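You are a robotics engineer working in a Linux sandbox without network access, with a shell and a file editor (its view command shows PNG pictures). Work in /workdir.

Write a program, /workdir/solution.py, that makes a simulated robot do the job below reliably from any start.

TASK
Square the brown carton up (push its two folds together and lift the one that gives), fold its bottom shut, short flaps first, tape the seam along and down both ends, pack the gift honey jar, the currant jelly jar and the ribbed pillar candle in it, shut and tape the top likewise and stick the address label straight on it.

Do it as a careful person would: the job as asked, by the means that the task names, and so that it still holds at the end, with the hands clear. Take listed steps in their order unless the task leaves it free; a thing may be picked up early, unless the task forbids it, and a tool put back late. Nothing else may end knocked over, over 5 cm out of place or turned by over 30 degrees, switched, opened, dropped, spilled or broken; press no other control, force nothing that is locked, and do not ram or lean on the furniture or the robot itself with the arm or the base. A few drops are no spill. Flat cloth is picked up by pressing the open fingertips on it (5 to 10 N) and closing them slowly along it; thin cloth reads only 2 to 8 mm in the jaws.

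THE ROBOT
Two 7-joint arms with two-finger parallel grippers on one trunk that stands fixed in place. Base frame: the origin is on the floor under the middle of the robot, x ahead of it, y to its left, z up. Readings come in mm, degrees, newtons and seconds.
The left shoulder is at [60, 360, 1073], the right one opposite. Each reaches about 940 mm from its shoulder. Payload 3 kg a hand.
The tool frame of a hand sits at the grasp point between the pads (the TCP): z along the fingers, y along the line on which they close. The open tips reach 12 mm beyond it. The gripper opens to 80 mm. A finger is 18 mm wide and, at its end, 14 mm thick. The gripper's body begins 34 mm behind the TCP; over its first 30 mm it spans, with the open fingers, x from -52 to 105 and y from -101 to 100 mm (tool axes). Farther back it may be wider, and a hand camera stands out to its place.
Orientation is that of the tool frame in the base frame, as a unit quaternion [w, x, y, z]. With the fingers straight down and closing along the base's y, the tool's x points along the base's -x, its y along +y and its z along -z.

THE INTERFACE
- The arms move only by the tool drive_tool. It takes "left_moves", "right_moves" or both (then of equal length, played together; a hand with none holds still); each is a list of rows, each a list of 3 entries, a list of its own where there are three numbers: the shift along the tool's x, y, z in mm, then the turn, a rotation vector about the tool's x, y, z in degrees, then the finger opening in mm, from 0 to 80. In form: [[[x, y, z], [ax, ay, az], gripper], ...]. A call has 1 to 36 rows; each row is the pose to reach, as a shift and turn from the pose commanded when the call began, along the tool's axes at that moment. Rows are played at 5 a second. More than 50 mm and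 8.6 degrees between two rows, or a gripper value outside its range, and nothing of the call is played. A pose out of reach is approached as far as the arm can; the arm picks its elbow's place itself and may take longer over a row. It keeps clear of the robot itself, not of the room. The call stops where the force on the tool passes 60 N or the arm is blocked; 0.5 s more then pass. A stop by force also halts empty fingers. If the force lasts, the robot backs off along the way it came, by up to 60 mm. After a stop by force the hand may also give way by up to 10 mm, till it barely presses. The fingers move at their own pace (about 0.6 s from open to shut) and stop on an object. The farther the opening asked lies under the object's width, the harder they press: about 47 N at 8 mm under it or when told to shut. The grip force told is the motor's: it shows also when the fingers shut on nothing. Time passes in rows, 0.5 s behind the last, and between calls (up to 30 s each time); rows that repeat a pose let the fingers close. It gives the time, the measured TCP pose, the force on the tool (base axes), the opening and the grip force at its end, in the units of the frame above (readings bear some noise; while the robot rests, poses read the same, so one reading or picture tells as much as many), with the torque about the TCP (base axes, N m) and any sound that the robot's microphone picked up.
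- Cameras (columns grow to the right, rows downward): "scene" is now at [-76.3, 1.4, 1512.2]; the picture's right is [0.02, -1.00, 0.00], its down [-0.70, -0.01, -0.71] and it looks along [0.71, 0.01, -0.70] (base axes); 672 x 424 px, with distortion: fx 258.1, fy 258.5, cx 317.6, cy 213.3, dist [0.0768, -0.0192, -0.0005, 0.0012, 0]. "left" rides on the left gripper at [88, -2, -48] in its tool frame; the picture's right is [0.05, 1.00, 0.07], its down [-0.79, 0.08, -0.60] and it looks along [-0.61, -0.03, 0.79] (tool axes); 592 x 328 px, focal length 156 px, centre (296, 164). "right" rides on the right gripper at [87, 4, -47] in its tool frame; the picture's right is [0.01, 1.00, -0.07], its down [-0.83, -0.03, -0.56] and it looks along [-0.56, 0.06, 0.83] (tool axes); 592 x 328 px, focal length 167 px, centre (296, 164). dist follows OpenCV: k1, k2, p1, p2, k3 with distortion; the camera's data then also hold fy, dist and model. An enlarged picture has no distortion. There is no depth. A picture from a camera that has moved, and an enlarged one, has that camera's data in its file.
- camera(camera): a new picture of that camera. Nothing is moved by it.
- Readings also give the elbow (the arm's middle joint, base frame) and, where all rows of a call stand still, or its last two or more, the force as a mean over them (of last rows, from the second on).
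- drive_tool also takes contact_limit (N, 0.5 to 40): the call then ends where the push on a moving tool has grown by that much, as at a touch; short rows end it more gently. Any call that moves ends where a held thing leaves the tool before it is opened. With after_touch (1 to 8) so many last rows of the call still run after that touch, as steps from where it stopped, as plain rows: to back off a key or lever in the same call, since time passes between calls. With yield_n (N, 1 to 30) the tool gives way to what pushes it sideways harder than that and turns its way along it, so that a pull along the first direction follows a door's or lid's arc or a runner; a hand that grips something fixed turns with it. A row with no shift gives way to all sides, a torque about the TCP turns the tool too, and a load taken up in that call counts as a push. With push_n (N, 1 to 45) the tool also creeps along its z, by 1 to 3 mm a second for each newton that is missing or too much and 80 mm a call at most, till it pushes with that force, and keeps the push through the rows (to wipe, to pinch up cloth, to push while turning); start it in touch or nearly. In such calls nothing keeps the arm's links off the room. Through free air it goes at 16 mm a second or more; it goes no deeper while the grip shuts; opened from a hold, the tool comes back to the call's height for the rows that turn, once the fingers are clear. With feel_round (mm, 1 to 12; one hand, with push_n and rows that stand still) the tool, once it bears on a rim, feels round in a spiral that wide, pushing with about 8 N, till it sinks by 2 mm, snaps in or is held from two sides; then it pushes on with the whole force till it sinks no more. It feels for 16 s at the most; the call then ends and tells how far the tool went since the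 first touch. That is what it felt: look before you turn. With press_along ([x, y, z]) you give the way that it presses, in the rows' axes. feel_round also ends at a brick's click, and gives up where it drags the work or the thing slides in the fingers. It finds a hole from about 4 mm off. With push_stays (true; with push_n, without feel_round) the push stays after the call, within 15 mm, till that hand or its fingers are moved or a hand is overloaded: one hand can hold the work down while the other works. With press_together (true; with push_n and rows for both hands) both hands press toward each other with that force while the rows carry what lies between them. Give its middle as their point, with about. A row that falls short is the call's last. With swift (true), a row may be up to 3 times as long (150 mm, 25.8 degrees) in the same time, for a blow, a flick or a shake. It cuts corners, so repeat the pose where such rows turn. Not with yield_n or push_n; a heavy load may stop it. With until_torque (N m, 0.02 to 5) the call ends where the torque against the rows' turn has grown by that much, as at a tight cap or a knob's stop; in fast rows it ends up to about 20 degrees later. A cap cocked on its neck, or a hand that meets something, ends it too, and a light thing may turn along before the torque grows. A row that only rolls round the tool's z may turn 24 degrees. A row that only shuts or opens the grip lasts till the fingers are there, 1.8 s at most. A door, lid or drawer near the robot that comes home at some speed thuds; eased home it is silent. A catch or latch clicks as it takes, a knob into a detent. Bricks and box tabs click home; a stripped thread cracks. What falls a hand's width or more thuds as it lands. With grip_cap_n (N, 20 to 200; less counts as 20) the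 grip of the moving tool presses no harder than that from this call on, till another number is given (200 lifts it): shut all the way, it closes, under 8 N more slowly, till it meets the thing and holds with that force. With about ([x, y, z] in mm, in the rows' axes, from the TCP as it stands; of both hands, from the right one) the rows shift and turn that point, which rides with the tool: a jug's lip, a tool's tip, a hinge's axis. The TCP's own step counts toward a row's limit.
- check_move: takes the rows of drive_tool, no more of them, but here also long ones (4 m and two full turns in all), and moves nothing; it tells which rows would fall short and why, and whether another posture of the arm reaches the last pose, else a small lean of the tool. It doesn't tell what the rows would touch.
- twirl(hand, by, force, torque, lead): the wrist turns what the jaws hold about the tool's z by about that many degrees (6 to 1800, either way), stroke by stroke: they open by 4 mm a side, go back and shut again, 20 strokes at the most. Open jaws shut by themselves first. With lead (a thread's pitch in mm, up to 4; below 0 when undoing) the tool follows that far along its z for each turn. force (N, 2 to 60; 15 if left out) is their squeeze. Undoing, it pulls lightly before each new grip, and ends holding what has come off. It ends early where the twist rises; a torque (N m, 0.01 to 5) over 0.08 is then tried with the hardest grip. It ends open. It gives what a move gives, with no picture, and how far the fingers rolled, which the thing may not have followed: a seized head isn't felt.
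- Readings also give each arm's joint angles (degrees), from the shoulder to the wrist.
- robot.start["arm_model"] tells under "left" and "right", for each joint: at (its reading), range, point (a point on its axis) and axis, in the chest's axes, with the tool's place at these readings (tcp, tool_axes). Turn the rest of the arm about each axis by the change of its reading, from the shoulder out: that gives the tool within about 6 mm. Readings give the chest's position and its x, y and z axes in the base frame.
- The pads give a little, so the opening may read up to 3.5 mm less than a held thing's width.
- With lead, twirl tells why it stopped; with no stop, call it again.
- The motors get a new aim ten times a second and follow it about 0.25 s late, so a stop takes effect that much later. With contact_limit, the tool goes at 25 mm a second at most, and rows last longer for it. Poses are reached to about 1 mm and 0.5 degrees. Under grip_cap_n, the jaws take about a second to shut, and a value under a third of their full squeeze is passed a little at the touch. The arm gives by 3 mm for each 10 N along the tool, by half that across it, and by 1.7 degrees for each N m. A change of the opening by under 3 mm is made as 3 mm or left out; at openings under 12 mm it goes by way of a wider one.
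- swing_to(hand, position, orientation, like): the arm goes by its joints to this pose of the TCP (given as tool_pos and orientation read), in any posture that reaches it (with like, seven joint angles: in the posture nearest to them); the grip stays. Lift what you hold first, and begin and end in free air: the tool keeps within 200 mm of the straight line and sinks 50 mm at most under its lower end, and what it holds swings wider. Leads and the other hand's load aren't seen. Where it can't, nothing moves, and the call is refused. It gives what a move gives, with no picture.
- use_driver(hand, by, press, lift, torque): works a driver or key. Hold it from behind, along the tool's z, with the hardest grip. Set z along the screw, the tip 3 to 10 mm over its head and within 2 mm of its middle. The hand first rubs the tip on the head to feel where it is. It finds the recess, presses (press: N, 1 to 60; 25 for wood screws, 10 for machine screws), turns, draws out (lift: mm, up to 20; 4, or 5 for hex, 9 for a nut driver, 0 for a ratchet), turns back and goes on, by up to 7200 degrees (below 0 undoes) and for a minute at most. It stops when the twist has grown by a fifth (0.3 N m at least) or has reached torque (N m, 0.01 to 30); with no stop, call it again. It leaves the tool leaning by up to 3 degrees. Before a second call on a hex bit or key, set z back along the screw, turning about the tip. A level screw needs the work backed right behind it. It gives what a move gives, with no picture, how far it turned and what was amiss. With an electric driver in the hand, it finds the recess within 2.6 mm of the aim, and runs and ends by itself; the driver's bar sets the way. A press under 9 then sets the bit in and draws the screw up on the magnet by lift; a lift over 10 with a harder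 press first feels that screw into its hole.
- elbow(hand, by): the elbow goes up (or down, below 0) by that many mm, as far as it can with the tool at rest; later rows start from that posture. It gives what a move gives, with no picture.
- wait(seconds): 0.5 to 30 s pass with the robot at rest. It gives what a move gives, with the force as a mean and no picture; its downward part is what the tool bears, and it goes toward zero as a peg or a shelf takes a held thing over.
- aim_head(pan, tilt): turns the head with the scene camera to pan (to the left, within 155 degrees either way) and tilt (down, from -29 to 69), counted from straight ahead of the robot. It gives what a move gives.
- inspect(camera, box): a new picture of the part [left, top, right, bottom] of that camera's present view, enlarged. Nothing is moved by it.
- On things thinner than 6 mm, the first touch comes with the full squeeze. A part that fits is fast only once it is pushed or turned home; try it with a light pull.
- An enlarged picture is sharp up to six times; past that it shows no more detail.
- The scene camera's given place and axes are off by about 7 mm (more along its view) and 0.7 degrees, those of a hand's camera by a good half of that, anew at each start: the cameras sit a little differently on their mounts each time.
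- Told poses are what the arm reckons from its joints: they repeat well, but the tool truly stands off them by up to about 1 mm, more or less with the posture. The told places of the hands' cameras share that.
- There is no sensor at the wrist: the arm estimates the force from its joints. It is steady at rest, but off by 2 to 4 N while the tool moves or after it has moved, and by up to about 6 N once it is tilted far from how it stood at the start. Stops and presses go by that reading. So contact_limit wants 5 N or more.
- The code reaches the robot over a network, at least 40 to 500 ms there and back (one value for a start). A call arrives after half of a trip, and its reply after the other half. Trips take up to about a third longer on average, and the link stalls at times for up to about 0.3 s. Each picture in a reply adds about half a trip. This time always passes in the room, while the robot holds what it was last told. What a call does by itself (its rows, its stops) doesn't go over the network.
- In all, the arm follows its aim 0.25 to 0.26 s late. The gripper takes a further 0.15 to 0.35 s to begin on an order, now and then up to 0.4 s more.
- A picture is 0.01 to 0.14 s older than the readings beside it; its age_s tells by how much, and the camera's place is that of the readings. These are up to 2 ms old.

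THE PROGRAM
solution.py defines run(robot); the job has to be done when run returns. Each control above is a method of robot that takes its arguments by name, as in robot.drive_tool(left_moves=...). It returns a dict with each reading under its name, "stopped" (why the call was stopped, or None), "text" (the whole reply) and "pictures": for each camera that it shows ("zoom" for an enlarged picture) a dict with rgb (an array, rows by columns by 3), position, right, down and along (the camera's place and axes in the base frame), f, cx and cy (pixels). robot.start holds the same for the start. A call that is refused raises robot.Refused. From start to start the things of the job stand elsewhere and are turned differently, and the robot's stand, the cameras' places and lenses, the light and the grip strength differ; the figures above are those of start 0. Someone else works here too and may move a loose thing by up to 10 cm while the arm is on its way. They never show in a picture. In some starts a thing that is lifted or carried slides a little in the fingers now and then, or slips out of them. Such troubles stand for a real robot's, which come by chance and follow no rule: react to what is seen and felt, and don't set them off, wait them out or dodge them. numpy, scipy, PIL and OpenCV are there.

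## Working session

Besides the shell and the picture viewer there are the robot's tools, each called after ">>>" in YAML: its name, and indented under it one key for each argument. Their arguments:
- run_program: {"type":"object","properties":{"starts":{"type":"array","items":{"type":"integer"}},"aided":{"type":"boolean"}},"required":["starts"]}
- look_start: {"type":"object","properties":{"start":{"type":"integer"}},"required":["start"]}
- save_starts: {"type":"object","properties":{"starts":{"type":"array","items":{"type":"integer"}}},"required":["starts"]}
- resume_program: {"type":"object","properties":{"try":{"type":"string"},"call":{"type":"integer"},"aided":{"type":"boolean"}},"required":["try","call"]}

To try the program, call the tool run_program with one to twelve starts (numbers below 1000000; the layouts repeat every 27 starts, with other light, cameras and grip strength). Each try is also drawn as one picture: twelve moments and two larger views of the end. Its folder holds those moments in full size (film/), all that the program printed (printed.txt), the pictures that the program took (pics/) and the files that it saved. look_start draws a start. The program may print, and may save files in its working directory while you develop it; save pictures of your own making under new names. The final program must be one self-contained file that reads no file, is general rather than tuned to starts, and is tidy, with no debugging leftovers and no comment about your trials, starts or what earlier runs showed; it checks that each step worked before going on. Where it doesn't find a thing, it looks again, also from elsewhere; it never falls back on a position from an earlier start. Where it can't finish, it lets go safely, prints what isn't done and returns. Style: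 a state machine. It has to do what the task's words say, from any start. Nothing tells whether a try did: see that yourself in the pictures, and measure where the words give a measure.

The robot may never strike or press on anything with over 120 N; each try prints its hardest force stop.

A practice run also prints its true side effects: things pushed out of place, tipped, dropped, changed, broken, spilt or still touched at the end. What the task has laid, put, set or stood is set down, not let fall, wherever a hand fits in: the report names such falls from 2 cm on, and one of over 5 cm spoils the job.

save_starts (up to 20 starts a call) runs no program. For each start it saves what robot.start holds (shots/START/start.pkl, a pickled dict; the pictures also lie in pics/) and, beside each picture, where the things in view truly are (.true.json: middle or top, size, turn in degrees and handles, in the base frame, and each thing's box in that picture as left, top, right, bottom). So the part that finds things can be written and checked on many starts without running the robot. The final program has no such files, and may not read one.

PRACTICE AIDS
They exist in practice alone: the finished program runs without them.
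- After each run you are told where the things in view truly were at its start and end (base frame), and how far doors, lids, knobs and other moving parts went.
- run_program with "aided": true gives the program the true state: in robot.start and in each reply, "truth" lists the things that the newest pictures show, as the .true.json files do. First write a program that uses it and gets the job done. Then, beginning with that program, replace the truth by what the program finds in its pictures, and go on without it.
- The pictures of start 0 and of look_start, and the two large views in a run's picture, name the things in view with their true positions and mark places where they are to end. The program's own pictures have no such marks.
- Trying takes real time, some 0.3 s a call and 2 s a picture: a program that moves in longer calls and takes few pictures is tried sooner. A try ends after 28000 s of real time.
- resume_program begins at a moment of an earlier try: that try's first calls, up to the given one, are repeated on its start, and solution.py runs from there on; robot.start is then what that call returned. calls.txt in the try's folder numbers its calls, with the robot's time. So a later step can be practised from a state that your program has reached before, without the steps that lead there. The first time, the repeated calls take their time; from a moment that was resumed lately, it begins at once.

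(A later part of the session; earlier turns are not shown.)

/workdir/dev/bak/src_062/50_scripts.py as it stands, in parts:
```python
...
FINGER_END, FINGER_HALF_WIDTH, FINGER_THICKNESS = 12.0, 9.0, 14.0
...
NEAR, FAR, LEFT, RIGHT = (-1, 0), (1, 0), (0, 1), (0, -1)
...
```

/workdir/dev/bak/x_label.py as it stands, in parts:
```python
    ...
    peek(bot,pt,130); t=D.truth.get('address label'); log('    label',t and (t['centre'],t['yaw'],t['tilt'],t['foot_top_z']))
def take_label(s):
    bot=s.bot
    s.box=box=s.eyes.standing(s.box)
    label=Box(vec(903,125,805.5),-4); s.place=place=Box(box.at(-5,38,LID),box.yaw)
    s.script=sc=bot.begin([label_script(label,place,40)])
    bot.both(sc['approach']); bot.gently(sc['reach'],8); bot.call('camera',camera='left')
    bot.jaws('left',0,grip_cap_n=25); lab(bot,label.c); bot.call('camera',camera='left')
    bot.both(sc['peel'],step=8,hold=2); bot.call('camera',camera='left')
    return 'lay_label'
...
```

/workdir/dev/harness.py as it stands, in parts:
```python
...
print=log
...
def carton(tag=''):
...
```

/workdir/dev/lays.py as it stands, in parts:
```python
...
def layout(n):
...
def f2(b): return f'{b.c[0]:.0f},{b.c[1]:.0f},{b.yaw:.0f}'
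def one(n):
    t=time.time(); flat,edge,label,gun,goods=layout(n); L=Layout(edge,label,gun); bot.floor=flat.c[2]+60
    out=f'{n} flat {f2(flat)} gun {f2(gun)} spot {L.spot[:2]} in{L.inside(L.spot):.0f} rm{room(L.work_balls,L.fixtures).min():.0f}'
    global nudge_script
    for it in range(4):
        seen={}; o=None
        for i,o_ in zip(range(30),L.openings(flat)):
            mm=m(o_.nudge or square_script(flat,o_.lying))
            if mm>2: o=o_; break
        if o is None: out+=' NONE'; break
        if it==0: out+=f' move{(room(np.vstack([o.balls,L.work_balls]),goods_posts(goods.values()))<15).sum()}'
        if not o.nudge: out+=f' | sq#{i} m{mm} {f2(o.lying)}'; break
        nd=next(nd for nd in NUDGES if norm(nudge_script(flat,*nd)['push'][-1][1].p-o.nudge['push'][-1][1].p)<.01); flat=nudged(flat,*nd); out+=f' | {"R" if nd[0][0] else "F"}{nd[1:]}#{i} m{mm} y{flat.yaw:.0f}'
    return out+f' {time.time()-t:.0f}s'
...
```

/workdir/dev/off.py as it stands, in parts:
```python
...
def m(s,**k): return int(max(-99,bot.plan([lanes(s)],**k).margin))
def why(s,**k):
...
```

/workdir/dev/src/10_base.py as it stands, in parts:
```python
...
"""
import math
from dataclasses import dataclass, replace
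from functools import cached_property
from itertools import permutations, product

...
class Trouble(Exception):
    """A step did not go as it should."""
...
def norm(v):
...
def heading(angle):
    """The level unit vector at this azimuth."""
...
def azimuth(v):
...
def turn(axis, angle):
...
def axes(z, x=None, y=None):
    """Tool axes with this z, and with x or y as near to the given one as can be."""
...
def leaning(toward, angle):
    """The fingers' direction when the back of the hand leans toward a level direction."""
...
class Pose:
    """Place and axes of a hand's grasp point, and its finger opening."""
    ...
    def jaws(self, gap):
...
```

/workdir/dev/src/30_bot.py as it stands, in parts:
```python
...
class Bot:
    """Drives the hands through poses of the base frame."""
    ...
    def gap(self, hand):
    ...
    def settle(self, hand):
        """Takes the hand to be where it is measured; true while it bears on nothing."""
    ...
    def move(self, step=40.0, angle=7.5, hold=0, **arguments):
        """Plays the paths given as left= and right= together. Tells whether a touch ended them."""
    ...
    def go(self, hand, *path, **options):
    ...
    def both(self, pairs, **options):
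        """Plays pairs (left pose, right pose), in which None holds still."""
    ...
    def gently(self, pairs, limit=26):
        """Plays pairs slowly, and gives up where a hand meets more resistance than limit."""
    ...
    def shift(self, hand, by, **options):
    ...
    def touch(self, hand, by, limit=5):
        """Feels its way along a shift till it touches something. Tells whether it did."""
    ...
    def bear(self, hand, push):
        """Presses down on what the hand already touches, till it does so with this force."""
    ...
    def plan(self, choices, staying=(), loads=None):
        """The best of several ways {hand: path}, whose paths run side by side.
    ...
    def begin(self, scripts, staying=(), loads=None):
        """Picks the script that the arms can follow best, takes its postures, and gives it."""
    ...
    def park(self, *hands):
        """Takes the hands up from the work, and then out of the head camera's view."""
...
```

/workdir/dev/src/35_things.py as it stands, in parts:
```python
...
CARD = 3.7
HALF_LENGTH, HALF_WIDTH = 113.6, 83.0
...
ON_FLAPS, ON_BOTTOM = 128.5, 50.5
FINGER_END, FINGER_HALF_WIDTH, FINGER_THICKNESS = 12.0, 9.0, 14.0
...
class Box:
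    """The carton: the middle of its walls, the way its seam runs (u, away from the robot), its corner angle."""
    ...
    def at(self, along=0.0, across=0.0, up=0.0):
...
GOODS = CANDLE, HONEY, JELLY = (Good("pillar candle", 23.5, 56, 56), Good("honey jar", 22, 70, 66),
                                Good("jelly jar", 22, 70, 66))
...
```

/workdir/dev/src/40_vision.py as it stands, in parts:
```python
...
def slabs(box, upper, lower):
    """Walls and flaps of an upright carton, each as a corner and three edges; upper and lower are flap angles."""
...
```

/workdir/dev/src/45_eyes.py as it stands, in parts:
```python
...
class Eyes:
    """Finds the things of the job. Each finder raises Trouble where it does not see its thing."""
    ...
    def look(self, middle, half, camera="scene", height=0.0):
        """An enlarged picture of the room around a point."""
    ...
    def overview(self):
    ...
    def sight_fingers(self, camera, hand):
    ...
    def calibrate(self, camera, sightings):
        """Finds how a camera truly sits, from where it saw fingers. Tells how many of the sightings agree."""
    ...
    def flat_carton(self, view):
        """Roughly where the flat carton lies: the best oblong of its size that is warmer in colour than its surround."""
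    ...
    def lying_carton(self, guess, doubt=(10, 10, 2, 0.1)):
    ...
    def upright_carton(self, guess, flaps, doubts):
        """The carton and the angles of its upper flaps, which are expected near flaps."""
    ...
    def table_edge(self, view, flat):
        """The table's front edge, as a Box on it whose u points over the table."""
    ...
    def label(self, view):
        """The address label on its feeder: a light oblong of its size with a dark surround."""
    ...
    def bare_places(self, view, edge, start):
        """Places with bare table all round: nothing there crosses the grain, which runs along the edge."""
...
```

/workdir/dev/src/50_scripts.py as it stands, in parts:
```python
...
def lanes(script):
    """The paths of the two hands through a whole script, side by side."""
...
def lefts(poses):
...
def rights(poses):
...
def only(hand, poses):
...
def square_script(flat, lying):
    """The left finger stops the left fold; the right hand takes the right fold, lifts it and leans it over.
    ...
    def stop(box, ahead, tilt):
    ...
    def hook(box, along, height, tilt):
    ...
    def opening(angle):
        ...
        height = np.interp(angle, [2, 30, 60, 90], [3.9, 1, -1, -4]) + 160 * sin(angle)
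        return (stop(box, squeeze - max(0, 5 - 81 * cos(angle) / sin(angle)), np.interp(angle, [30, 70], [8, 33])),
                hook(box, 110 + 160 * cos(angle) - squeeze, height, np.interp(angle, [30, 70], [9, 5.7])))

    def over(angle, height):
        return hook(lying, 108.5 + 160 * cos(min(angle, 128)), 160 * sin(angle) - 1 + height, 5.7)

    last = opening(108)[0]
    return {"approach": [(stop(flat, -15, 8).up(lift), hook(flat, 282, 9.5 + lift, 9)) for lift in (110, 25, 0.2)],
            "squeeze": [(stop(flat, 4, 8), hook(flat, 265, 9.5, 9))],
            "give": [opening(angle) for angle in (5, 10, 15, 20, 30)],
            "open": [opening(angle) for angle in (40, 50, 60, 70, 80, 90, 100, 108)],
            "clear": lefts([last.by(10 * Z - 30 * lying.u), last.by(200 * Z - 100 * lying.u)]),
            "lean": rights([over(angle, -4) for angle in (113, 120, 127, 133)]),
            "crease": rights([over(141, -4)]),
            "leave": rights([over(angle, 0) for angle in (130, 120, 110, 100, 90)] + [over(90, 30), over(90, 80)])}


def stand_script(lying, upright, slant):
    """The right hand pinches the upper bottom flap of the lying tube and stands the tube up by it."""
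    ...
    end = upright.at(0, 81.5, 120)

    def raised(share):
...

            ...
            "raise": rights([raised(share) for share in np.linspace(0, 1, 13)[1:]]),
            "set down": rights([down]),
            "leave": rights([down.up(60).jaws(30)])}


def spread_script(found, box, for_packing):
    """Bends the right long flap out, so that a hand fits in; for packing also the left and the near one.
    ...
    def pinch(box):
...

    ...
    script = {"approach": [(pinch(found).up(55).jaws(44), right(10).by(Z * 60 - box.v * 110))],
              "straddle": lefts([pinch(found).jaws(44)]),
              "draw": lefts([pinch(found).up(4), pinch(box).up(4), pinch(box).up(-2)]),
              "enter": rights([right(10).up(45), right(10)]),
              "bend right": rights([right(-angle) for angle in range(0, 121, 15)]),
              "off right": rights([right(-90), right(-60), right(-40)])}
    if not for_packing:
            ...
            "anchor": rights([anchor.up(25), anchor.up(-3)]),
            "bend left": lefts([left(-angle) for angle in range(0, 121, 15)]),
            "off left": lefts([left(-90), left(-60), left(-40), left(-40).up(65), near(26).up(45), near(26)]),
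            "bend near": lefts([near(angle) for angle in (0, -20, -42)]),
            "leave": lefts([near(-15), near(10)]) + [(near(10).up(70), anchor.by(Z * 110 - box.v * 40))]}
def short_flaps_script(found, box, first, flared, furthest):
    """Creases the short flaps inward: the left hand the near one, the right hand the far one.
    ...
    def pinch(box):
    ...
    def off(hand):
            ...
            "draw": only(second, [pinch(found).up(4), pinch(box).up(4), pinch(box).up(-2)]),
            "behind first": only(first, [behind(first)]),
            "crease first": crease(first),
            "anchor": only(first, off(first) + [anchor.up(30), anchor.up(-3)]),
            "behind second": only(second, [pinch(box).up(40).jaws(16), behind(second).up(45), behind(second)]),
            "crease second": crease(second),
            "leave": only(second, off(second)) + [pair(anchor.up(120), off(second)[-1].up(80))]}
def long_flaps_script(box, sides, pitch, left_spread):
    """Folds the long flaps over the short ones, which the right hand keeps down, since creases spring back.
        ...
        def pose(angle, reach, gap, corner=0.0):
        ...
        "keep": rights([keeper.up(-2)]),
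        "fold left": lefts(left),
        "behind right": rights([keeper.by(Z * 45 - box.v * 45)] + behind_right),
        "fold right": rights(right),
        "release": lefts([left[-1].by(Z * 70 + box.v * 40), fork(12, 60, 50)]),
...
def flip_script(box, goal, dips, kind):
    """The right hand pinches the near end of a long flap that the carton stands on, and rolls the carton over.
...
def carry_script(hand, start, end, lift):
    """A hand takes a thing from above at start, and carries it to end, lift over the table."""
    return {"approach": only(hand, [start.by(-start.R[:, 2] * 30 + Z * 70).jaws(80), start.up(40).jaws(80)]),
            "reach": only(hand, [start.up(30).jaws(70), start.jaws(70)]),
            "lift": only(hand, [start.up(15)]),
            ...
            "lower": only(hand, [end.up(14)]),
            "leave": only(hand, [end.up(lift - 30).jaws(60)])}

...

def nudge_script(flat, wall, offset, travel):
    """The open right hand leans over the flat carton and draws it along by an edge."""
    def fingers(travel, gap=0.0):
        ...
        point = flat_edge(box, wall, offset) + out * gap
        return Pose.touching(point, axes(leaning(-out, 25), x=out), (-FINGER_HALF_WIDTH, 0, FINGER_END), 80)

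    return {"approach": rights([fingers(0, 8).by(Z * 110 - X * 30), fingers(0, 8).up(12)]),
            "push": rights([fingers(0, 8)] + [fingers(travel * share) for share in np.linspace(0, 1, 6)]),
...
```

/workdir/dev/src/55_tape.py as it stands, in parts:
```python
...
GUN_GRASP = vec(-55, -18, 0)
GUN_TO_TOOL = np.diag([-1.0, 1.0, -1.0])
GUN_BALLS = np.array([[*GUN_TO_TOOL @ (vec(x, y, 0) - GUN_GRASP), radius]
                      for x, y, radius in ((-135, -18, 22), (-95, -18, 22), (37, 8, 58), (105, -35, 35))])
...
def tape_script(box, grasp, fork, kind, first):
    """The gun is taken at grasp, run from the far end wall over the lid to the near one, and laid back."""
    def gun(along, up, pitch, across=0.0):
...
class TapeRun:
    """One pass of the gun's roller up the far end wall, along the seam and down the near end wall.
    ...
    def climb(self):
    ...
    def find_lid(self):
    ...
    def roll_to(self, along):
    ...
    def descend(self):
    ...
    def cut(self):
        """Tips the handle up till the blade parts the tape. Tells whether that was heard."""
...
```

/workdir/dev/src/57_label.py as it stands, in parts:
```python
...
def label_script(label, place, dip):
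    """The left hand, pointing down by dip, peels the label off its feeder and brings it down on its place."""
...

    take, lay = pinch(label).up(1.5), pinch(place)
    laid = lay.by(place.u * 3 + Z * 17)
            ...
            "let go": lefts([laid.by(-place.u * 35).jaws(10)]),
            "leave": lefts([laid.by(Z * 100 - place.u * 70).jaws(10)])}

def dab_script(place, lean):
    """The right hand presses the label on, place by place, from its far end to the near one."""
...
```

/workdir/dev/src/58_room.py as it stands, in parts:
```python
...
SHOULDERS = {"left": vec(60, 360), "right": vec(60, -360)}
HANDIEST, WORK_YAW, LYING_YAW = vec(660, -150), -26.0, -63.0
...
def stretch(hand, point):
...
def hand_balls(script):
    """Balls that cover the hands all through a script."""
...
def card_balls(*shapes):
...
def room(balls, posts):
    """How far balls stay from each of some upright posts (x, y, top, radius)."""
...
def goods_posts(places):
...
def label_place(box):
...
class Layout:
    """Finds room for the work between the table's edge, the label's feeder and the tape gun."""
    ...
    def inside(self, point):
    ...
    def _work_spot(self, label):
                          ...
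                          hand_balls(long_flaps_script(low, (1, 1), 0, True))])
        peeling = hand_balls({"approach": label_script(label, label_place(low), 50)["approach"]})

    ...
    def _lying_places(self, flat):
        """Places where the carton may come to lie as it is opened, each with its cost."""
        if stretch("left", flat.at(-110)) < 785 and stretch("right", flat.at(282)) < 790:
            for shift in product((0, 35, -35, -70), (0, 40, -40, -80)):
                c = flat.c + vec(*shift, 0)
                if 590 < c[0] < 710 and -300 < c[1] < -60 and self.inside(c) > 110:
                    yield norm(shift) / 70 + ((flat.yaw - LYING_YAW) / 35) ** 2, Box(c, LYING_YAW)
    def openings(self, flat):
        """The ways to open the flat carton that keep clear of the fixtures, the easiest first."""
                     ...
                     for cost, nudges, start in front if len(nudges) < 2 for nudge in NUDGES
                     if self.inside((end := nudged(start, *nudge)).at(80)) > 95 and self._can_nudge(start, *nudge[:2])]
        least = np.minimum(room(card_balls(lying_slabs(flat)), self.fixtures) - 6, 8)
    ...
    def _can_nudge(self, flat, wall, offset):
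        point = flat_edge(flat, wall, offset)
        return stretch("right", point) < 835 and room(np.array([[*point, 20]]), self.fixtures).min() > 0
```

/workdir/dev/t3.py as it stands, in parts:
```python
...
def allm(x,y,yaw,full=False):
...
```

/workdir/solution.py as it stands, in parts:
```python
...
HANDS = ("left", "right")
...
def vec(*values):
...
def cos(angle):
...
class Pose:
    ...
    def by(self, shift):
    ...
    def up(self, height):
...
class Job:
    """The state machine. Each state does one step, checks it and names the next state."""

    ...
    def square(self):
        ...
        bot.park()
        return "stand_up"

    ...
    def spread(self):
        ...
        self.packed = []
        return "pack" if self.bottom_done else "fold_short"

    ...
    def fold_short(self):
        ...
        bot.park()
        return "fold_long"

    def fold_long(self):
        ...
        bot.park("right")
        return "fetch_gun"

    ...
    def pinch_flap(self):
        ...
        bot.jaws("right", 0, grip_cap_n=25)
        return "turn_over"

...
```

```bash
cd /workdir/dev; python - <<'EOF'
p='src/58_room.py'; s=open(p).read()
s=s.replace('stretch("right", flat.at(282)) < 790','stretch("right", flat.at(282)) < 810').replace("590 < c[0] < 710 and -300 < c[1] < -60 and self.inside(c) > 110","590 < c[0] < 745 and -300 < c[1] < -60 and self.inside(c) > 105")
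open(p,'w').write(s)
s=open('lays.py').read()
s=s.replace("{f2(o.lying)}'; break","{f2(o.lying)} st{[m(stand_script(o.lying,Box(L.spot+Z*ON_FLAPS,WORK_YAW),k)) for k in(20,30)]}'; break")
open('lays.py','w').write(s)
EOF
OMP_NUM_THREADS=1 python lays.py 0 9 10 17 13 8
cat > src/60_job.py <<'EOF'


# ---------------------------------------------------------------- the job

SIDES = ((1, 1), (-1, 1), (1, -1), (-1, -1))
IN_CARTON = {HONEY: (47, -8, 180), JELLY: (-52, -8, 0), CANDLE: (-3, 42, -90)}
FLAT_HEIGHT = 13.2
TRIES = 3


def require(condition, complaint):
    if not condition:
        raise Trouble(complaint)


class Job:
    """The state machine. Each state does one step, checks it and names the next state."""

    AGAIN = {"clear_way": "survey", "nudge": "survey", "square": "survey", "stand_up": "find_carton",
             "fetch_gun": "fold_long", "tape": "fold_long", "stick_label": "take_label"}

    def __init__(self, robot):
        self.bot = Bot(robot)
        self.eyes = Eyes(self.bot)
        self.troubles = Counter()
        self.undone = ["squaring the carton", "taping its bottom", "packing", "taping its top", "labelling"]
        self.goods = {}
        self.held = None
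        self.nudges = 0

    def run(self):
        state = "prepare"
        while state != "end":
            state = self.step(state)
        print("Not done: " + ", ".join(self.undone) if self.undone else "The parcel is ready.")

    def step(self, state):
        try:
            return getattr(self, state)()
        except Trouble as trouble:
            print(f"Trouble in {state}: {trouble}")
            self.troubles[state, len(self.undone), len(self.goods)] += 1
            if self.back_off() and self.tries(state) < TRIES:
                return self.AGAIN.get(state, state)
            return "end"

    def tries(self, state):
        return self.troubles[state, len(self.undone), len(self.goods)]

    @property
    def bottom_shut(self):
        return "taping its bottom" not in self.undone

    # ------------------------------------------------------------ helpers of several states

    def back_off(self):
        """Puts back what is held, and takes the hands away from the work. Tells whether that went well."""
        bot = self.bot
        for _ in range(TRIES):
            try:
                if self.held:
                    self.put_back()
                for hand in HANDS:
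                    bot.settle(hand)
                    if bot.aim[hand].gap < 3:
                        bot.jaws(hand, min(80, bot.gap(hand) + 16))
                bot.move(**{hand: [bot.aim[hand].up(np.clip(bot.floor + 230 - bot.aim[hand].p[2], 0, 130))]
                            for hand in HANDS}, step=15)
                bot.park()
                return True
            except Trouble as trouble:
                print(f"Trouble in backing off: {trouble}")
        return False

    def put_back(self):
        (hand, way), self.held = self.held, None
        self.bot.go(hand, *way, step=25, hold=2)
        self.set_down(hand, 60)

    def set_down(self, hand, depth):
        require(self.bot.touch(hand, -Z * depth), "nothing is felt under the thing to set down")
        self.held = None
        self.bot.jaws(hand, min(80, self.bot.gap(hand) + 18))

    def see(self, *flaps, doubts=(8, 8, 8, 8)):
        """Finds the upright carton anew, and gives the angles of its upper flaps, which are expected near flaps."""
        self.box, self.flaps = self.eyes.upright_carton(self.box, flaps or self.flaps, doubts)
        return self.flaps

    def find_goods(self):
        """Looks where the goods stand now; one that is hidden is taken to be where it was last seen."""
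        middle = vec(BENCH[0], self.label.c[1] + 90, self.eyes.table)
        view = self.eyes.look(middle, (220, 340), height=35)
        for good in self.goods or GOODS:
            try:
                self.goods[good] = self.eyes.good(view, good, middle, (240, 340))
            except Trouble:
                if good not in self.goods:
                    self.goods = {}
                    raise

    def grips(self, hand, good, yaws):
        """The poses in which a hand can take a good without touching its neighbours."""
        place = self.goods[good]
        posts = np.vstack([self.layout.fixtures, goods_posts(p for other, p in self.goods.items() if other is not good)])
        inward = heading(azimuth(SHOULDERS[hand] - place[:2]))
        tilt = turn(np.cross(Z, inward), np.interp(stretch(hand, place), [740, 850], [0, 30]))
        poses = [Pose(place + Z * good.grip, tilt @ axes(-Z, x=heading(yaw)), 66) for yaw in yaws]
        return [(yaw, pose.jaws(0)) for yaw, pose in zip(yaws, poses) if room(hand_balls({"grip": lefts([pose])}), posts).min() > 4]

    def carry(self, good, scripts):
        """Takes a good to where a script leads, unless it has been moved meanwhile. Tells whether it did."""
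        bot = self.bot
        script = bot.begin(scripts)
        (hand, _), = lanes(script).items()
        bot.both(script["approach"], hold=1)
        was = self.goods[good]
        self.goods[good] = self.eyes.good(self.eyes.look(was + Z * good.top, 100, hand), good, was, 125)
        if norm(self.goods[good] - was) > 6:
            bot.park()
            return False
        bot.gently(script["reach"], 8)
        bot.jaws(hand, 0, grip_cap_n=40)
        require(abs(bot.gap(hand) - 2 * good.radius) < 7, f"the {good.name} is not in the jaws")
        self.held = hand, [bot.aim[hand].up(height) for height in (190, 25)]
        bot.both(script["lift"], step=10, hold=1)
        bot.both(script["carry"], step=25)
        bot.both(script["lower"], step=20, hold=2)
        require(bot.gap(hand) > good.radius, f"the {good.name} has left the jaws")
        self.set_down(hand, 45)
        bot.both(script["leave"], step=20, hold=1)
        return hand

    def move_aside(self, good, balls, handy):
        """Stands a good on bare table clear of some balls; where handy, within the right hand's reach."""
        place, edge = self.goods[good], self.layout.edge
        view = self.eyes.look(vec(edge.c[0] + 150, 230, self.eyes.table), (180, 330))
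        places = [p for p in self.eyes.bare_places(view, edge, vec(edge.c[0], -80, 0))
                  if stretch("left", p) < 740 and all(norm(p - other) > 85 for other in self.goods.values())]
        places = [p for p, spare in zip(places, room(balls, goods_posts(places))) if spare > 22]
        require(places, f"there is no room for the {good.name}")
        goal = min(places, key=lambda p: max(740, stretch("right", p)) + 0.05 * norm(p - place))
        require(not handy or stretch("right", goal) < stretch("right", place) - 10, f"the {good.name} is out of reach")
        self.carry(good, [carry_script("left", grip, grip.by(goal - place), 100)
                          for _, grip in self.grips("left", good, (180, 150, 210, 120, 90, 240, 0))])
        self.bot.park()
        self.find_goods()

    # ------------------------------------------------------------ states: getting ready

    def prepare(self):
        """Shows the fingers to the cameras, to learn how these sit."""
        bot, eyes, sightings = self.bot, self.eyes, []
        for pair in bot.begin([showing_script(20 * self.tries("prepare"))])["show"]:
            bot.both([pair], hold=2)
            sightings += eyes.sight_fingers("scene", "left") + eyes.sight_fingers("scene", "right")
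        require(eyes.calibrate("scene", sightings) >= 5, "the head camera does not make out the fingers")
        for hand in HANDS:
            eyes.calibrate(hand, eyes.sight_fingers(hand, hand))
        bot.park()
        return "feel_table"

    def feel_table(self):
        bot, eyes = self.bot, self.eyes
        over = Pose(eyes.flat_carton(eyes.overview()).at(80, 0, 70), axes(-Z, y=heading(70)), 80)
        bot.both(bot.begin([{"down": rights([over.up(110), over])}])["down"], hold=2)
        require(bot.touch("right", -Z * 100), "the table is not felt")
        eyes.table = bot.pose("right").p[2] - FINGER_END - FLAT_HEIGHT
        bot.floor = eyes.table + 60
        bot.shift("right", Z * 120)
        bot.park()
        return "survey"

    def survey(self):
        """Finds all things, and what has to be moved before the carton can be opened."""
        eyes = self.eyes
        view = eyes.overview()
        self.flat = eyes.lying_carton(eyes.flat_carton(view))
        self.label = eyes.label(view)
        self.gun = eyes.gun(view, BENCH, BENCH_HALF, 2.5)
        self.layout = Layout(eyes.table_edge(view, self.flat), self.label, self.gun)
        self.find_goods()
        self.opening = next((opening for opening in islice(self.layout.openings(self.flat), 25)
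                             if self.bot.plan([lanes(opening.nudge or square_script(self.flat, opening.lying))]).margin > 2), None)
        require(self.opening, "there is no room to open the carton")
        self.needed = np.vstack([self.opening.balls, self.layout.work_balls])
        self.in_way = [good for good, spare in zip(self.goods, room(self.needed, goods_posts(self.goods.values()))) if spare < 12]
        return "clear_way" if self.in_way else "nudge" if self.opening.nudge else "square"

    def clear_way(self):
        self.move_aside(min(self.in_way, key=lambda good: stretch("left", self.goods[good])), self.needed, False)
        return "survey"

    def approach_flat(self, script):
        """Brings the hands over the flat carton. Tells whether that still lies as it did."""
        self.bot.both(self.bot.begin([script])["approach"][:1], hold=1)
        now = self.eyes.lying_carton(self.flat)
        require(max(norm(now.at(along) - self.flat.at(along)) for along in (-110, 270)) < 6, "the carton has been moved")
        self.bot.both(script["approach"][1:], hold=2)

    def nudge(self):
        bot, script = self.bot, self.opening.nudge
        self.nudges += 1
        require(self.nudges < 9, "the carton cannot be brought within reach")
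        self.approach_flat(script)
        bot.gently(script["push"], 14)
        bot.both(script["leave"], step=20)
        bot.park()
        return "survey"

    # ------------------------------------------------------------ states: the carton

    def square(self):
        bot, lying = self.bot, self.opening.lying
        script = square_script(self.flat, lying)
        self.approach_flat(script)
        bot.both(script["land"], step=8, hold=1)
        bot.both(script["squeeze"], step=5, hold=2)
        bot.both(script["give"], step=12, hold=1)
        bot.both(script["open"], step=12, hold=1)
        bot.both(script["clear"])
        bot.both(script["lean"], step=10)
        bot.both(script["crease"], step=3, contact_limit=14)
        bot.both(script["leave"], step=10)
        bot.park()
        self.lying = self.eyes.lying_carton(replace(lying, corner=80), (15, 15, 6, 12))
        require(self.lying.corner > 55, "the carton has not opened")
        return "stand_up"

    def stand_up(self):
        bot = self.bot
        self.box = Box(self.layout.spot + Z * ON_FLAPS, WORK_YAW)
        script = bot.begin([stand_script(self.lying, self.box, slant) for slant in (20, 30, 10, 40)])
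        bot.both(script["approach"])
        bot.gently(script["reach"], 8)
        bot.jaws("right", 0, grip_cap_n=25)
        bot.both(script["raise"], hold=2)
        bot.both(script["set down"], step=6, hold=1)
        bot.jaws("right", 30)
        bot.both(script["leave"])
        bot.park()
        self.box = replace(self.box, corner=self.lying.corner, c=self.box.at(-HALF_WIDTH * cos(self.lying.corner)))
        self.see(0, 0, 0, 0, doubts=(3, 3, 3, 3))
        self.undone.remove("squaring the carton")
        return "spread"

    def spread(self):
        bot, found = self.bot, self.box
        self.box = Box(vec(*self.layout.spot[:2], found.c[2]), WORK_YAW + 90 - found.corner, found.corner)
        script = bot.begin([spread_script(found, self.box, self.bottom_shut)])
        bot.both(script["approach"])
        bot.gently(script["straddle"], 8)
        bot.jaws("left", 0, grip_cap_n=25)
        bot.both(script["draw"], step=10, hold=2)
        bot.bear("left", 14)
        bot.both(script["enter"], step=25)
        bot.gently(script["bend right"])
        bot.both(script["off right"], step=20)
        if self.bottom_shut:
            bot.both(script["anchor"], step=15, hold=2)
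            bot.bear("right", 30)
        bot.jaws("left", 44)
        if self.bottom_shut:
            bot.gently(script["bend left"])
            bot.both(script["off left"], step=20)
            bot.gently(script["bend near"])
        bot.both(script["leave"], step=25)
        bot.park()
        _, _, left, right = self.see(*((-18, 0, -66, -66) if self.bottom_shut else (0, 0, 0, -66)))
        require(right < -45 and (left < -45 or not self.bottom_shut), "the long flaps have not stayed open")
        return "pack" if self.bottom_shut else "fold_short"

    def fold_short(self):
        bot, found = self.bot, self.box
        self.box = Box(vec(*self.layout.spot[:2], found.c[2]), WORK_YAW)
        first, second = HANDS if found.corner > 90 else HANDS[::-1]
        script = bot.begin([short_flaps_script(found, self.box, first, self.bottom_shut, 106 if self.bottom_shut else 112)])
        bot.both(script["approach"])
        bot.gently(script["straddle"], 8)
        bot.jaws(second, 0, grip_cap_n=25)
        bot.both(script["draw"], step=10, hold=2)
        bot.bear(second, 16)
        bot.both(script["behind first"], step=25)
        bot.gently(script["crease first"])
        bot.both(script["anchor"], step=15, hold=2)
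        bot.bear(first, 26)
        bot.jaws(second, 16)
        bot.both(script["behind second"], step=25)
        bot.gently(script["crease second"])
        bot.both(script["leave"], step=20)
        bot.park()
        near, far, _, _ = self.see(57, 57, *self.flaps[2:])
        require(min(near, far) > 40, "the short flaps have not stayed folded")
        return "fold_long"

    def fold_long(self):
        bot = self.bot
        script = bot.begin([long_flaps_script(self.box, sides, pitch, self.bottom_shut)
                            for pitch in (0, 15) for sides in SIDES])
        bot.both(script["approach"], step=30)
        bot.gently(script["keep"])
        bot.bear("right", 26)
        bot.gently(script["fold left"])
        bot.bear("left", 22)
        bot.both(script["behind right"], step=25)
        bot.gently(script["fold right"])
        bot.bear("right", 18)
        bot.both(script["release"], step=20)
        bot.gently(script["fork"])
        bot.bear("left", 18)
        bot.both(script["leave"], step=30)
        bot.park("right")
        require(min(self.see(90, 90, 90, 90, doubts=(0.5, 0.5, 3, 3))) > 80, "the long flaps are not held shut")
        return "fetch_gun"

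    def turn_over(self):
        bot, box, spot = self.bot, self.box, self.layout.spot
        goals = [Box(spot + vec(0, aside, ON_BOTTOM), yaw) for aside, yaw in ((-20, -20), (-40, -14))]
        scripts = [flip_script(box, goal, (16, 0), kind) for goal in goals for kind in (0, 1, -1)]
        script = bot.begin(scripts)
        bot.both(script["approach"], step=30)
        bot.both(script["brace"], step=4, hold=2)
        bot.bear("left", 30)
        bot.both(script["reach"], step=5, hold=2)
        bot.jaws("right", 0, grip_cap_n=25)
        bot.both(script["clear"], step=25, hold=1)
        bot.both(script["roll"], step=20, hold=1)
        bot.both(script["set down"], step=8, hold=2)
        bot.jaws("right", 24)
        bot.both(script["leave"], step=12, hold=1)
        bot.park()
        self.box = goals[scripts.index(script) // 3]
        self.see(4, 0, 0, 0)
        return "spread"

    # ------------------------------------------------------------ states: tape

    def fetch_gun(self):
        bot, eyes = self.bot, self.eyes
        rough = eyes.gun(eyes.overview(), BENCH, BENCH_HALF, 2.5)
        self.gun = gun = eyes.gun(eyes.look(rough.at(-35, 0, 40), 140), rough.c, 200, 1)
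        grasp = Pose(gun.at(*GUN_GRASP[:2], 28), turn(Z, gun.yaw) @ GUN_TO_TOOL, 0)
        self.taping = script = bot.begin([tape_script(self.box, grasp, bot.aim["left"], kind, first)
                                          for first in (0, 6) for kind in (0, 1, -1)], staying=["left"], loads={"right": GUN_BALLS})
        bot.go("right", script["approach"][0][1], hold=1)
        now = eyes.gun(eyes.look(gun.at(-35, 0, 40), 200, "right"), gun.c, 280, 1)
        if norm(now.c - gun.c) > 12:
            bot.park("right")
            return "fetch_gun"
        bot.both(script["approach"][1:])
        bot.gently(script["reach"], 10)
        bot.jaws("right", 0, grip_cap_n=200)
        require(abs(bot.gap("right") - 21) < 5, "the gun's handle is not in the jaws")
        self.held = "right", [pose for _, pose in script["back"][-2:] + script["lay"]]
        bot.both(script["lift"], step=20)
        bot.both(script["ready"], step=30, hold=2)
        bot.bear("left", 26)
        return "tape"

    def tape(self):
        bot, script = self.bot, self.taping
        run = TapeRun(bot, self.box, script["start"][0][1])
        run.climb()
        run.find_lid()
        run.roll_to(70)
        bot.both(script["change"][:-1], step=20, hold=1)
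        bot.settle("left")
        bot.go("left", script["change"][-1][0].up(-3), step=8, hold=2)
        bot.bear("left", run.HOLD)
        run.roll_to(-92)
        run.descend()
        run.cut()
        bot.both(script["back"], step=30)
        bot.both(script["lay"], step=20, hold=2)
        self.set_down("right", 30)
        bot.move(left=[bot.aim["left"].up(70)], right=[bot.aim["right"].up(110)], step=20)
        bot.park()
        require(min(self.see(90, 90, 88, 88, doubts=(0.5, 0.5, 5, 5))) > 78, "the tape does not hold the flaps")
        if self.bottom_shut:
            self.undone.remove("taping its top")
            return "take_label"
        self.undone.remove("taping its bottom")
        return "turn_over"

    # ------------------------------------------------------------ states: goods and label

    def pack(self):
        self.find_goods()
        good, box = next(iter(self.goods)), self.box
        along, across, camera = IN_CARTON[good]
        place, scripts = box.at(along, across, 2 * CARD - ON_BOTTOM), []
        for hand in sorted(HANDS, key=lambda hand: max(stretch(hand, place), stretch(hand, self.goods[good]))):
            if stretch(hand, self.goods[good]) < 770:
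                scripts += [carry_script(hand, grip, Pose(place + Z * good.grip, turn(Z, box.yaw + camera - yaw) @ grip.R, 0), 190)
                            for yaw, grip in self.grips(hand, good, box.yaw + camera + vec(0, 45, -45, 90, -90, 180))]
        if self.bot.plan([lanes(script) for script in scripts]).margin < 2:
            self.move_aside(good, card_balls(slabs(box, self.flaps, [90] * 4)) + vec(0, 0, -40, 25), True)
        elif hand := self.carry(good, scripts):
            self.eyes.good(self.eyes.look(place + Z * good.top, 60, hand), good, place, 20)
            del self.goods[good]
            self.bot.shift(hand, Z * 110)
            self.bot.park()
            self.see()
        if self.goods:
            return "pack"
        self.undone.remove("packing")
        return "fold_short"

    def take_label(self):
        bot = self.bot
        self.label = self.eyes.label(self.eyes.overview())
        self.labelling = script = bot.begin([label_script(self.label, label_place(self.box), 40)])
        bot.both(script["approach"], step=25)
        bot.gently(script["reach"], 8)
        bot.jaws("left", 0, grip_cap_n=25)
        bot.both(script["peel"], step=6, hold=1)
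        return "stick_label"

    def stick_label(self):
        bot, script, place = self.bot, self.labelling, label_place(self.box)
        bot.both(script["carry"], step=20, hold=2)
        bot.both(script["lay"], step=8, hold=2)
        dabbing = bot.begin([{"hold": lefts([bot.aim["left"]]), **dab_script(place, lean)} for lean in (15, 5, 25)], staying=["left"])
        bot.both(dabbing["approach"], step=25)
        for i, (_, dab) in enumerate(dabbing["dabs"]):
            bot.go("right", bot.aim["right"].up(10), dab.up(10), step=10, hold=1)
            require(bot.touch("right", -Z * 25), "the lid is not felt under the label")
            bot.bear("right", 14)
            if i == 0:
                bot.jaws("left", 10)
                bot.both(script["let go"], step=6)
                bot.both(script["leave"], step=25)
                bot.park("left")
        bot.shift("right", Z * 80, step=20)
        bot.park()
        self.undone.remove("labelling")
        return "end"


def run(robot):
    Job(robot).run()
EOF
cat bak/x_label.py
```

```text
0 flat 772,-215,-96 gun 827,-651,-18 spot [ 680. -160.] in117 rm19 move2 | F(-30, 60)#0 m22 y-105 | F(60, 30)#0 m20 y-96 | sq#0 m18 683,-199,-63 st[17, -6] 4s
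9 flat 688,-39,-86 gun 733,-449,0 spot [ 700. -150.] in120 rm74 move1 | sq#0 m21 688,-79,-63 st[2, -24] 1s
10 flat 751,-97,-85 gun 798,-507,0 spot [ 680. -140.] in118 rm46 move1 | R(60, 30)#4 m16 y-76 NONE 5s
17 flat 725,-113,-81 gun 831,-483,35 spot [ 710. -150.] in107 rm59 move2 | sq#0 m21 725,-113,-63 st[-9, -38] 2s
13 flat 725,-316,-97 gun 710,-671,28 spot [ 660. -260.] in139 rm16 move1 | F(30, 90)#0 m22 y-84 | R(-60, 30)#0 m22 y-93 | sq#0 m13 628,-285,-63 st[13, 21] 4s
8 flat 731,-160,-109 gun 745,-565,0 spot [ 680. -160.] in122 rm52 move2 | F(60, 30)#0 m20 y-100 | R(60, 60)#0 m22 y-83 | sq#0 m22 669,-88,-63 st[14, -7] 3s
def lab(bot,pt):
    peek(bot,pt,130); t=D.truth.get('address label'); log('    label',t and (t['centre'],t['yaw'],t['tilt'],t['foot_top_z']))
def take_label(s):
    bot=s.bot
    s.box=box=s.eyes.standing(s.box)
    label=Box(vec(903,125,805.5),-4); s.place=place=Box(box.at(-5,38,LID),box.yaw)
    s.script=sc=bot.begin([label_script(label,place,40)])
    bot.both(sc['approach']); bot.gently(sc['reach'],8); bot.call('camera',camera='left')
    bot.jaws('left',0,grip_cap_n=25); lab(bot,label.c); bot.call('camera',camera='left')
    bot.both(sc['peel'],step=8,hold=2); bot.call('camera',camera='left')
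    return 'lay_label'
def lay_label(s):
    bot=s.bot; sc=s.script; box=s.box
    bot.both(sc['carry'],step=20,hold=2); bot.call('camera',camera='left'); bot.gently(sc['lay'],8); lab(bot,s.place.c)
    s.dab=d=bot.begin([dab_script(s.place,15)])
    bot.both(d['approach'],step=25); bot.touch('right',-Z*22); bot.bear('right',14); lab(bot,s.place.c)
    return 'lay2'
def lay2(s):
    bot=s.bot; sc=s.script
    bot.jaws('left',10); bot.call('camera',camera='left')
    bot.both(sc['let go'],step=5,hold=2); bot.call('camera',camera='left'); lab(bot,s.place.c)
    bot.both(sc['leave']); bot.park('left'); lab(bot,s.place.c)
    for _,p in s.dab['dabs'][1:]:
        bot.go('right',bot.aim['right'].up(12),p.up(10),step=10); bot.touch('right',-Z*22); bot.bear('right',14); lab(bot,s.place.c)
    bot.shift('right',Z*40,step=8); bot.park(); lab(bot,s.place.c)
    return 'done'
Job.take_label=take_label; Job.lay_label=lay_label; Job.lay2=lay2
```

```bash
cd /workdir/dev; python - <<'EOF'
p='src/58_room.py'; s=open(p).read()
s=s.replace("590 < c[0] < 745 and -300 < c[1] < -60 and self.inside(c) > 105",'c[0] > 590 and c[1] > -300 and stretch("right", c) < 675 and self.inside(c) > 90')
s=s.replace('stretch("right", point) < 835','stretch("right", point) < 890').replace(".at(80)) > 95",".at(80)) > 85")
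open(p,'w').write(s)
p='src/50_scripts.py'; s=open(p).read()
s=s.replace("axes(leaning(-out, 25), x=out), (-FINGER_HALF_WIDTH, 0, FINGER_END), 80)","axes(leaning(-out, 15 if wall[0] else 38), x=out), (-FINGER_HALF_WIDTH, 0, FINGER_END), 80)")
a=s.index('    return {"approach": rights([fingers(0, 8)')
s=s[:a]+'''    return {"approach": rights([fingers(0, 16).by(Z * 110 - X * 30), fingers(0, 16).up(16)]),
            "push": rights([fingers(0, 16)] + [fingers(travel * share, 3) for share in np.linspace(0, 1, 6)]),
            "leave": rights([fingers(travel, 8).up(15), fingers(travel, 0).up(110)])}


def showing_script(aside):
    """Both hands show their open fingers to the head camera, near to it and far from it."""
    def showing(*place):
        away = heading(azimuth(place))
        return Pose(vec(*place) + Y * aside, axes(leaning(away, 15), x=-away), 80)

    return {"show": [(showing(450, 160, 1130), showing(450, -260, 1130)), (showing(650, 120, 890), showing(650, -400, 890))]}
'''
s=s.replace('''    return {"approach": [(stop(flat, -15, 8).up(lift), hook(flat, 282, 9.5 + lift, 9)) for lift in (110, 25, 0.2)],
''','''    over_folds = [(stop(flat, -15, 8).up(lift), hook(flat, 282, 9.5 + lift, 9)) for lift in (110, 25, 0.2)]
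    return {"approach": over_folds[:2],
            "land": over_folds[2:],
''')
s=s.replace('''    return {"approach": only(hand, [start.by(-start.R[:, 2] * 30 + Z * 70).jaws(80), start.up(40).jaws(80)]),
            "reach": only(hand, [start.up(30).jaws(70), start.jaws(70)]),''','''    return {"approach": only(hand, [start.by(-start.R[:, 2] * 40 + Z * 80).jaws(80), start.up(60).jaws(80)]),
            "reach": only(hand, [start.up(30).jaws(66), start.jaws(66)]),''').replace("end.up(lift - 30).jaws(60)","end.up(60).jaws(62)")
open(p,'w').write(s)
p='src/57_label.py'; s=open(p).read()
s=s.replace("pinch(label).up(1.5)","pinch(label).up(5)").replace("laid.by(Z * 100 - place.u * 70).jaws(10)","laid.by(Z * 30 - place.u * 80 + place.v * 90).jaws(10), laid.by(Z * 100 - place.u * 90 + place.v * 220).jaws(10)")
open(p,'w').write(s)
p='src/10_base.py'; s=open(p).read()
s=s.replace("import math\n","import math\nfrom collections import Counter\n").replace("import permutations, product","import islice, permutations, product")
open(p,'w').write(s)
EOF
OMP_NUM_THREADS=1 python lays.py | sed 's/gun [^ ]* //'
```

```text
0 flat 772,-215,-96 spot [ 680. -160.] in117 rm19 move1 | R(0, 30)#17 m22 y-96 NONE 8s
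1 flat 719,-215,-92 spot [ 660. -150.] in151 rm16 move2 | R(60, 90)#2 m22 y-66 | sq#0 m22 667,-134,-63 st[14, 17] 3s
2 flat 696,-253,-98 spot [ 660. -150.] in153 rm29 move2 | R(60, 90)#0 m22 y-72 | sq#0 m20 653,-166,-63 st[12, 15] 3s
3 flat 680,-237,-79 spot [ 660. -150.] in127 rm14 move2 | sq#0 m14 680,-237,-63 st[19, 18] 2s
4 flat 705,-211,-73 spot [ 660. -170.] in130 rm16 move1 | R(60, 30)#5 m22 y-64 | sq#0 m14 683,-187,-63 st[17, 22] 3s
5 flat 770,-205,-103 spot [ 660. -150.] in117 rm28 move2 | R(0, 30)#19 m22 y-103 NONE 7s
6 flat 717,-391,-71 spot [ 680. -230.] in129 rm13 move1 | R(0, 60)#4 m22 y-71 | R(30, 60)#0 m22 y-62 | sq#0 m13 663,-284,-63 st[18, 15] 3s
7 flat 686,-233,-86 spot [ 680. -150.] in126 rm45 move2 | F(0, 60)#0 m6 y-86 | sq#0 m13 661,-237,-63 st[16, -11] 2s
8 flat 731,-160,-109 spot [ 680. -160.] in122 rm52 move2 | F(30, 60)#0 m6 y-100 | sq#0 m22 661,-141,-63 st[13, -6] 2s
9 flat 688,-39,-86 spot [ 700. -150.] in120 rm74 move1 | sq#0 m22 688,-119,-63 st[2, -24] 2s
10 flat 751,-97,-85 spot [ 680. -140.] in118 rm46 move1 | F(-30, 30)#26 m3 y-89 | sq#0 m22 692,-139,-63 st[18, -10] 6s
11 flat 670,-158,-75 spot [ 660. -150.] in122 rm70 move2 | sq#0 m21 670,-158,-63 st[15, 19] 1s
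12 flat 628,-262,-63 spot [ 640. -220.] in128 rm14 move1 | sq#0 m14 628,-262,-63 st[11, 18] 2s
13 flat 725,-316,-97 spot [ 660. -260.] in139 rm16 move1 | F(30, 90)#0 m5 y-84 | R(-60, 30)#0 m22 y-93 | sq#0 m13 628,-285,-63 st[13, 21] 4s
14 flat 738,-308,-87 spot [ 690. -260.] in129 rm19 move1 | R(60, 90)#0 m19 y-61 | sq#0 m13 679,-231,-63 st[18, 14] 3s
15 flat 647,-114,-91 spot [ 660. -150.] in153 rm72 move1 | sq#0 m22 647,-114,-63 st[11, 15] 2s
16 flat 732,-230,-116 spot [ 660. -180.] in127 rm18 move1 | F(60, 60)#0 m7 y-99 | sq#0 m19 652,-205,-63 st[14, 19] 3s
17 flat 725,-113,-81 spot [ 710. -150.] in107 rm59 move2 | F(0, 30)#0 m6 y-81 | sq#0 m20 696,-158,-63 st[-11, -37] 2s
18 flat 665,-23,-82 spot [ 670. -150.] in125 rm66 move0 | sq#0 m22 665,-63,-63 st[14, 6] 2s
19 flat 751,-225,-84 spot [ 660. -150.] in133 rm12 move2 | F(30, 60)#0 m3 y-75 | sq#0 m12 680,-237,-63 st[19, 19] 2s
```

```bash
cd /workdir/dev; cat > t5.py <<'EOF'
from lays import *
import off,inspect
src=open('src/50_scripts.py').read(); a=src.index('def nudge_script'); b=src.index('def showing_script')
for lean in(25,30,34,38):
    exec(src[a:b].replace('else 38',f'else {lean}'),off.__dict__)
    print(lean,[m(off.nudge_script(layout(n)[0],LEFT,0,60)) for n in(0,5,10,17,19)])
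print(why(off.nudge_script(layout(0)[0],LEFT,0,60)))
ly=Box(vec(696,-158,zt),-63)
for x,y,yaw in((710,-150,-26),(690,-170,-26),(690,-170,-18),(690,-190,-18),(680,-150,-18)):
    print(x,y,yaw,[m(stand_script(ly,Box(vec(x,y,zt+ON_FLAPS),yaw),k)) for k in(5,10,15,20,30)])
print(why(stand_script(ly,Box(vec(710,-150,zt+ON_FLAPS),-26),20)))
from t3 import *
for x,y in((710,-150),(700,-170),(690,-260),(660,-260),(640,-220)): print(x,y,{k:max(v) if 'short' not in k else v for k,v in allm(x,y,-26).items()})
EOF
OMP_NUM_THREADS=1 python t5.py
```

```text
25 [18, 20, -5, 17, 16]
30 [13, 12, 10, 12, 10]
34 [6, 4, 4, 6, 4]
38 [-2, -1, -3, -1, -1]
-3 | right -3 (j2 24 @push0; trunk 100 @leave1)
710 -150 -26 [11, 14, 6, -11, -37]
690 -170 -26 [11, 14, 16, 19, -12]
690 -170 -18 [11, 14, 16, 19, -11]
690 -190 -18 [11, 14, 16, 19, -11]
680 -150 -18 [11, 14, 16, 19, -11]
-11 | right -11 (j4 -18 @leave0; trunk 78 @aloft)
710 -150 {'B spread': 17, 'B short': [8, -5], 'B long': 10, 'B tape': 21, 'T spread': 17, 'T short': [10, 8], 'T long': 10, 'T tape': 22, 'flip': 3}
700 -170 {'B spread': 15, 'B short': [8, 6], 'B long': 10, 'B tape': 21, 'T spread': 15, 'T short': [10, 5], 'T long': 10, 'T tape': 22, 'flip': 5}
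690 -260 {'B spread': -35, 'B short': [2, 0], 'B long': 7, 'B tape': -19, 'T spread': -16, 'T short': [4, 0], 'T long': 10, 'T tape': -22, 'flip': -19}
660 -260 {'B spread': -11, 'B short': [4, 0], 'B long': 10, 'B tape': 11, 'T spread': 6, 'T short': [5, 0], 'T long': 10, 'T tape': 12, 'flip': 6}
640 -220 {'B spread': 10, 'B short': [7, 2], 'B long': 10, 'B tape': 8, 'T spread': 6, 'T short': [7, 2], 'T long': 10, 'T tape': 10, 'flip': 5}
```

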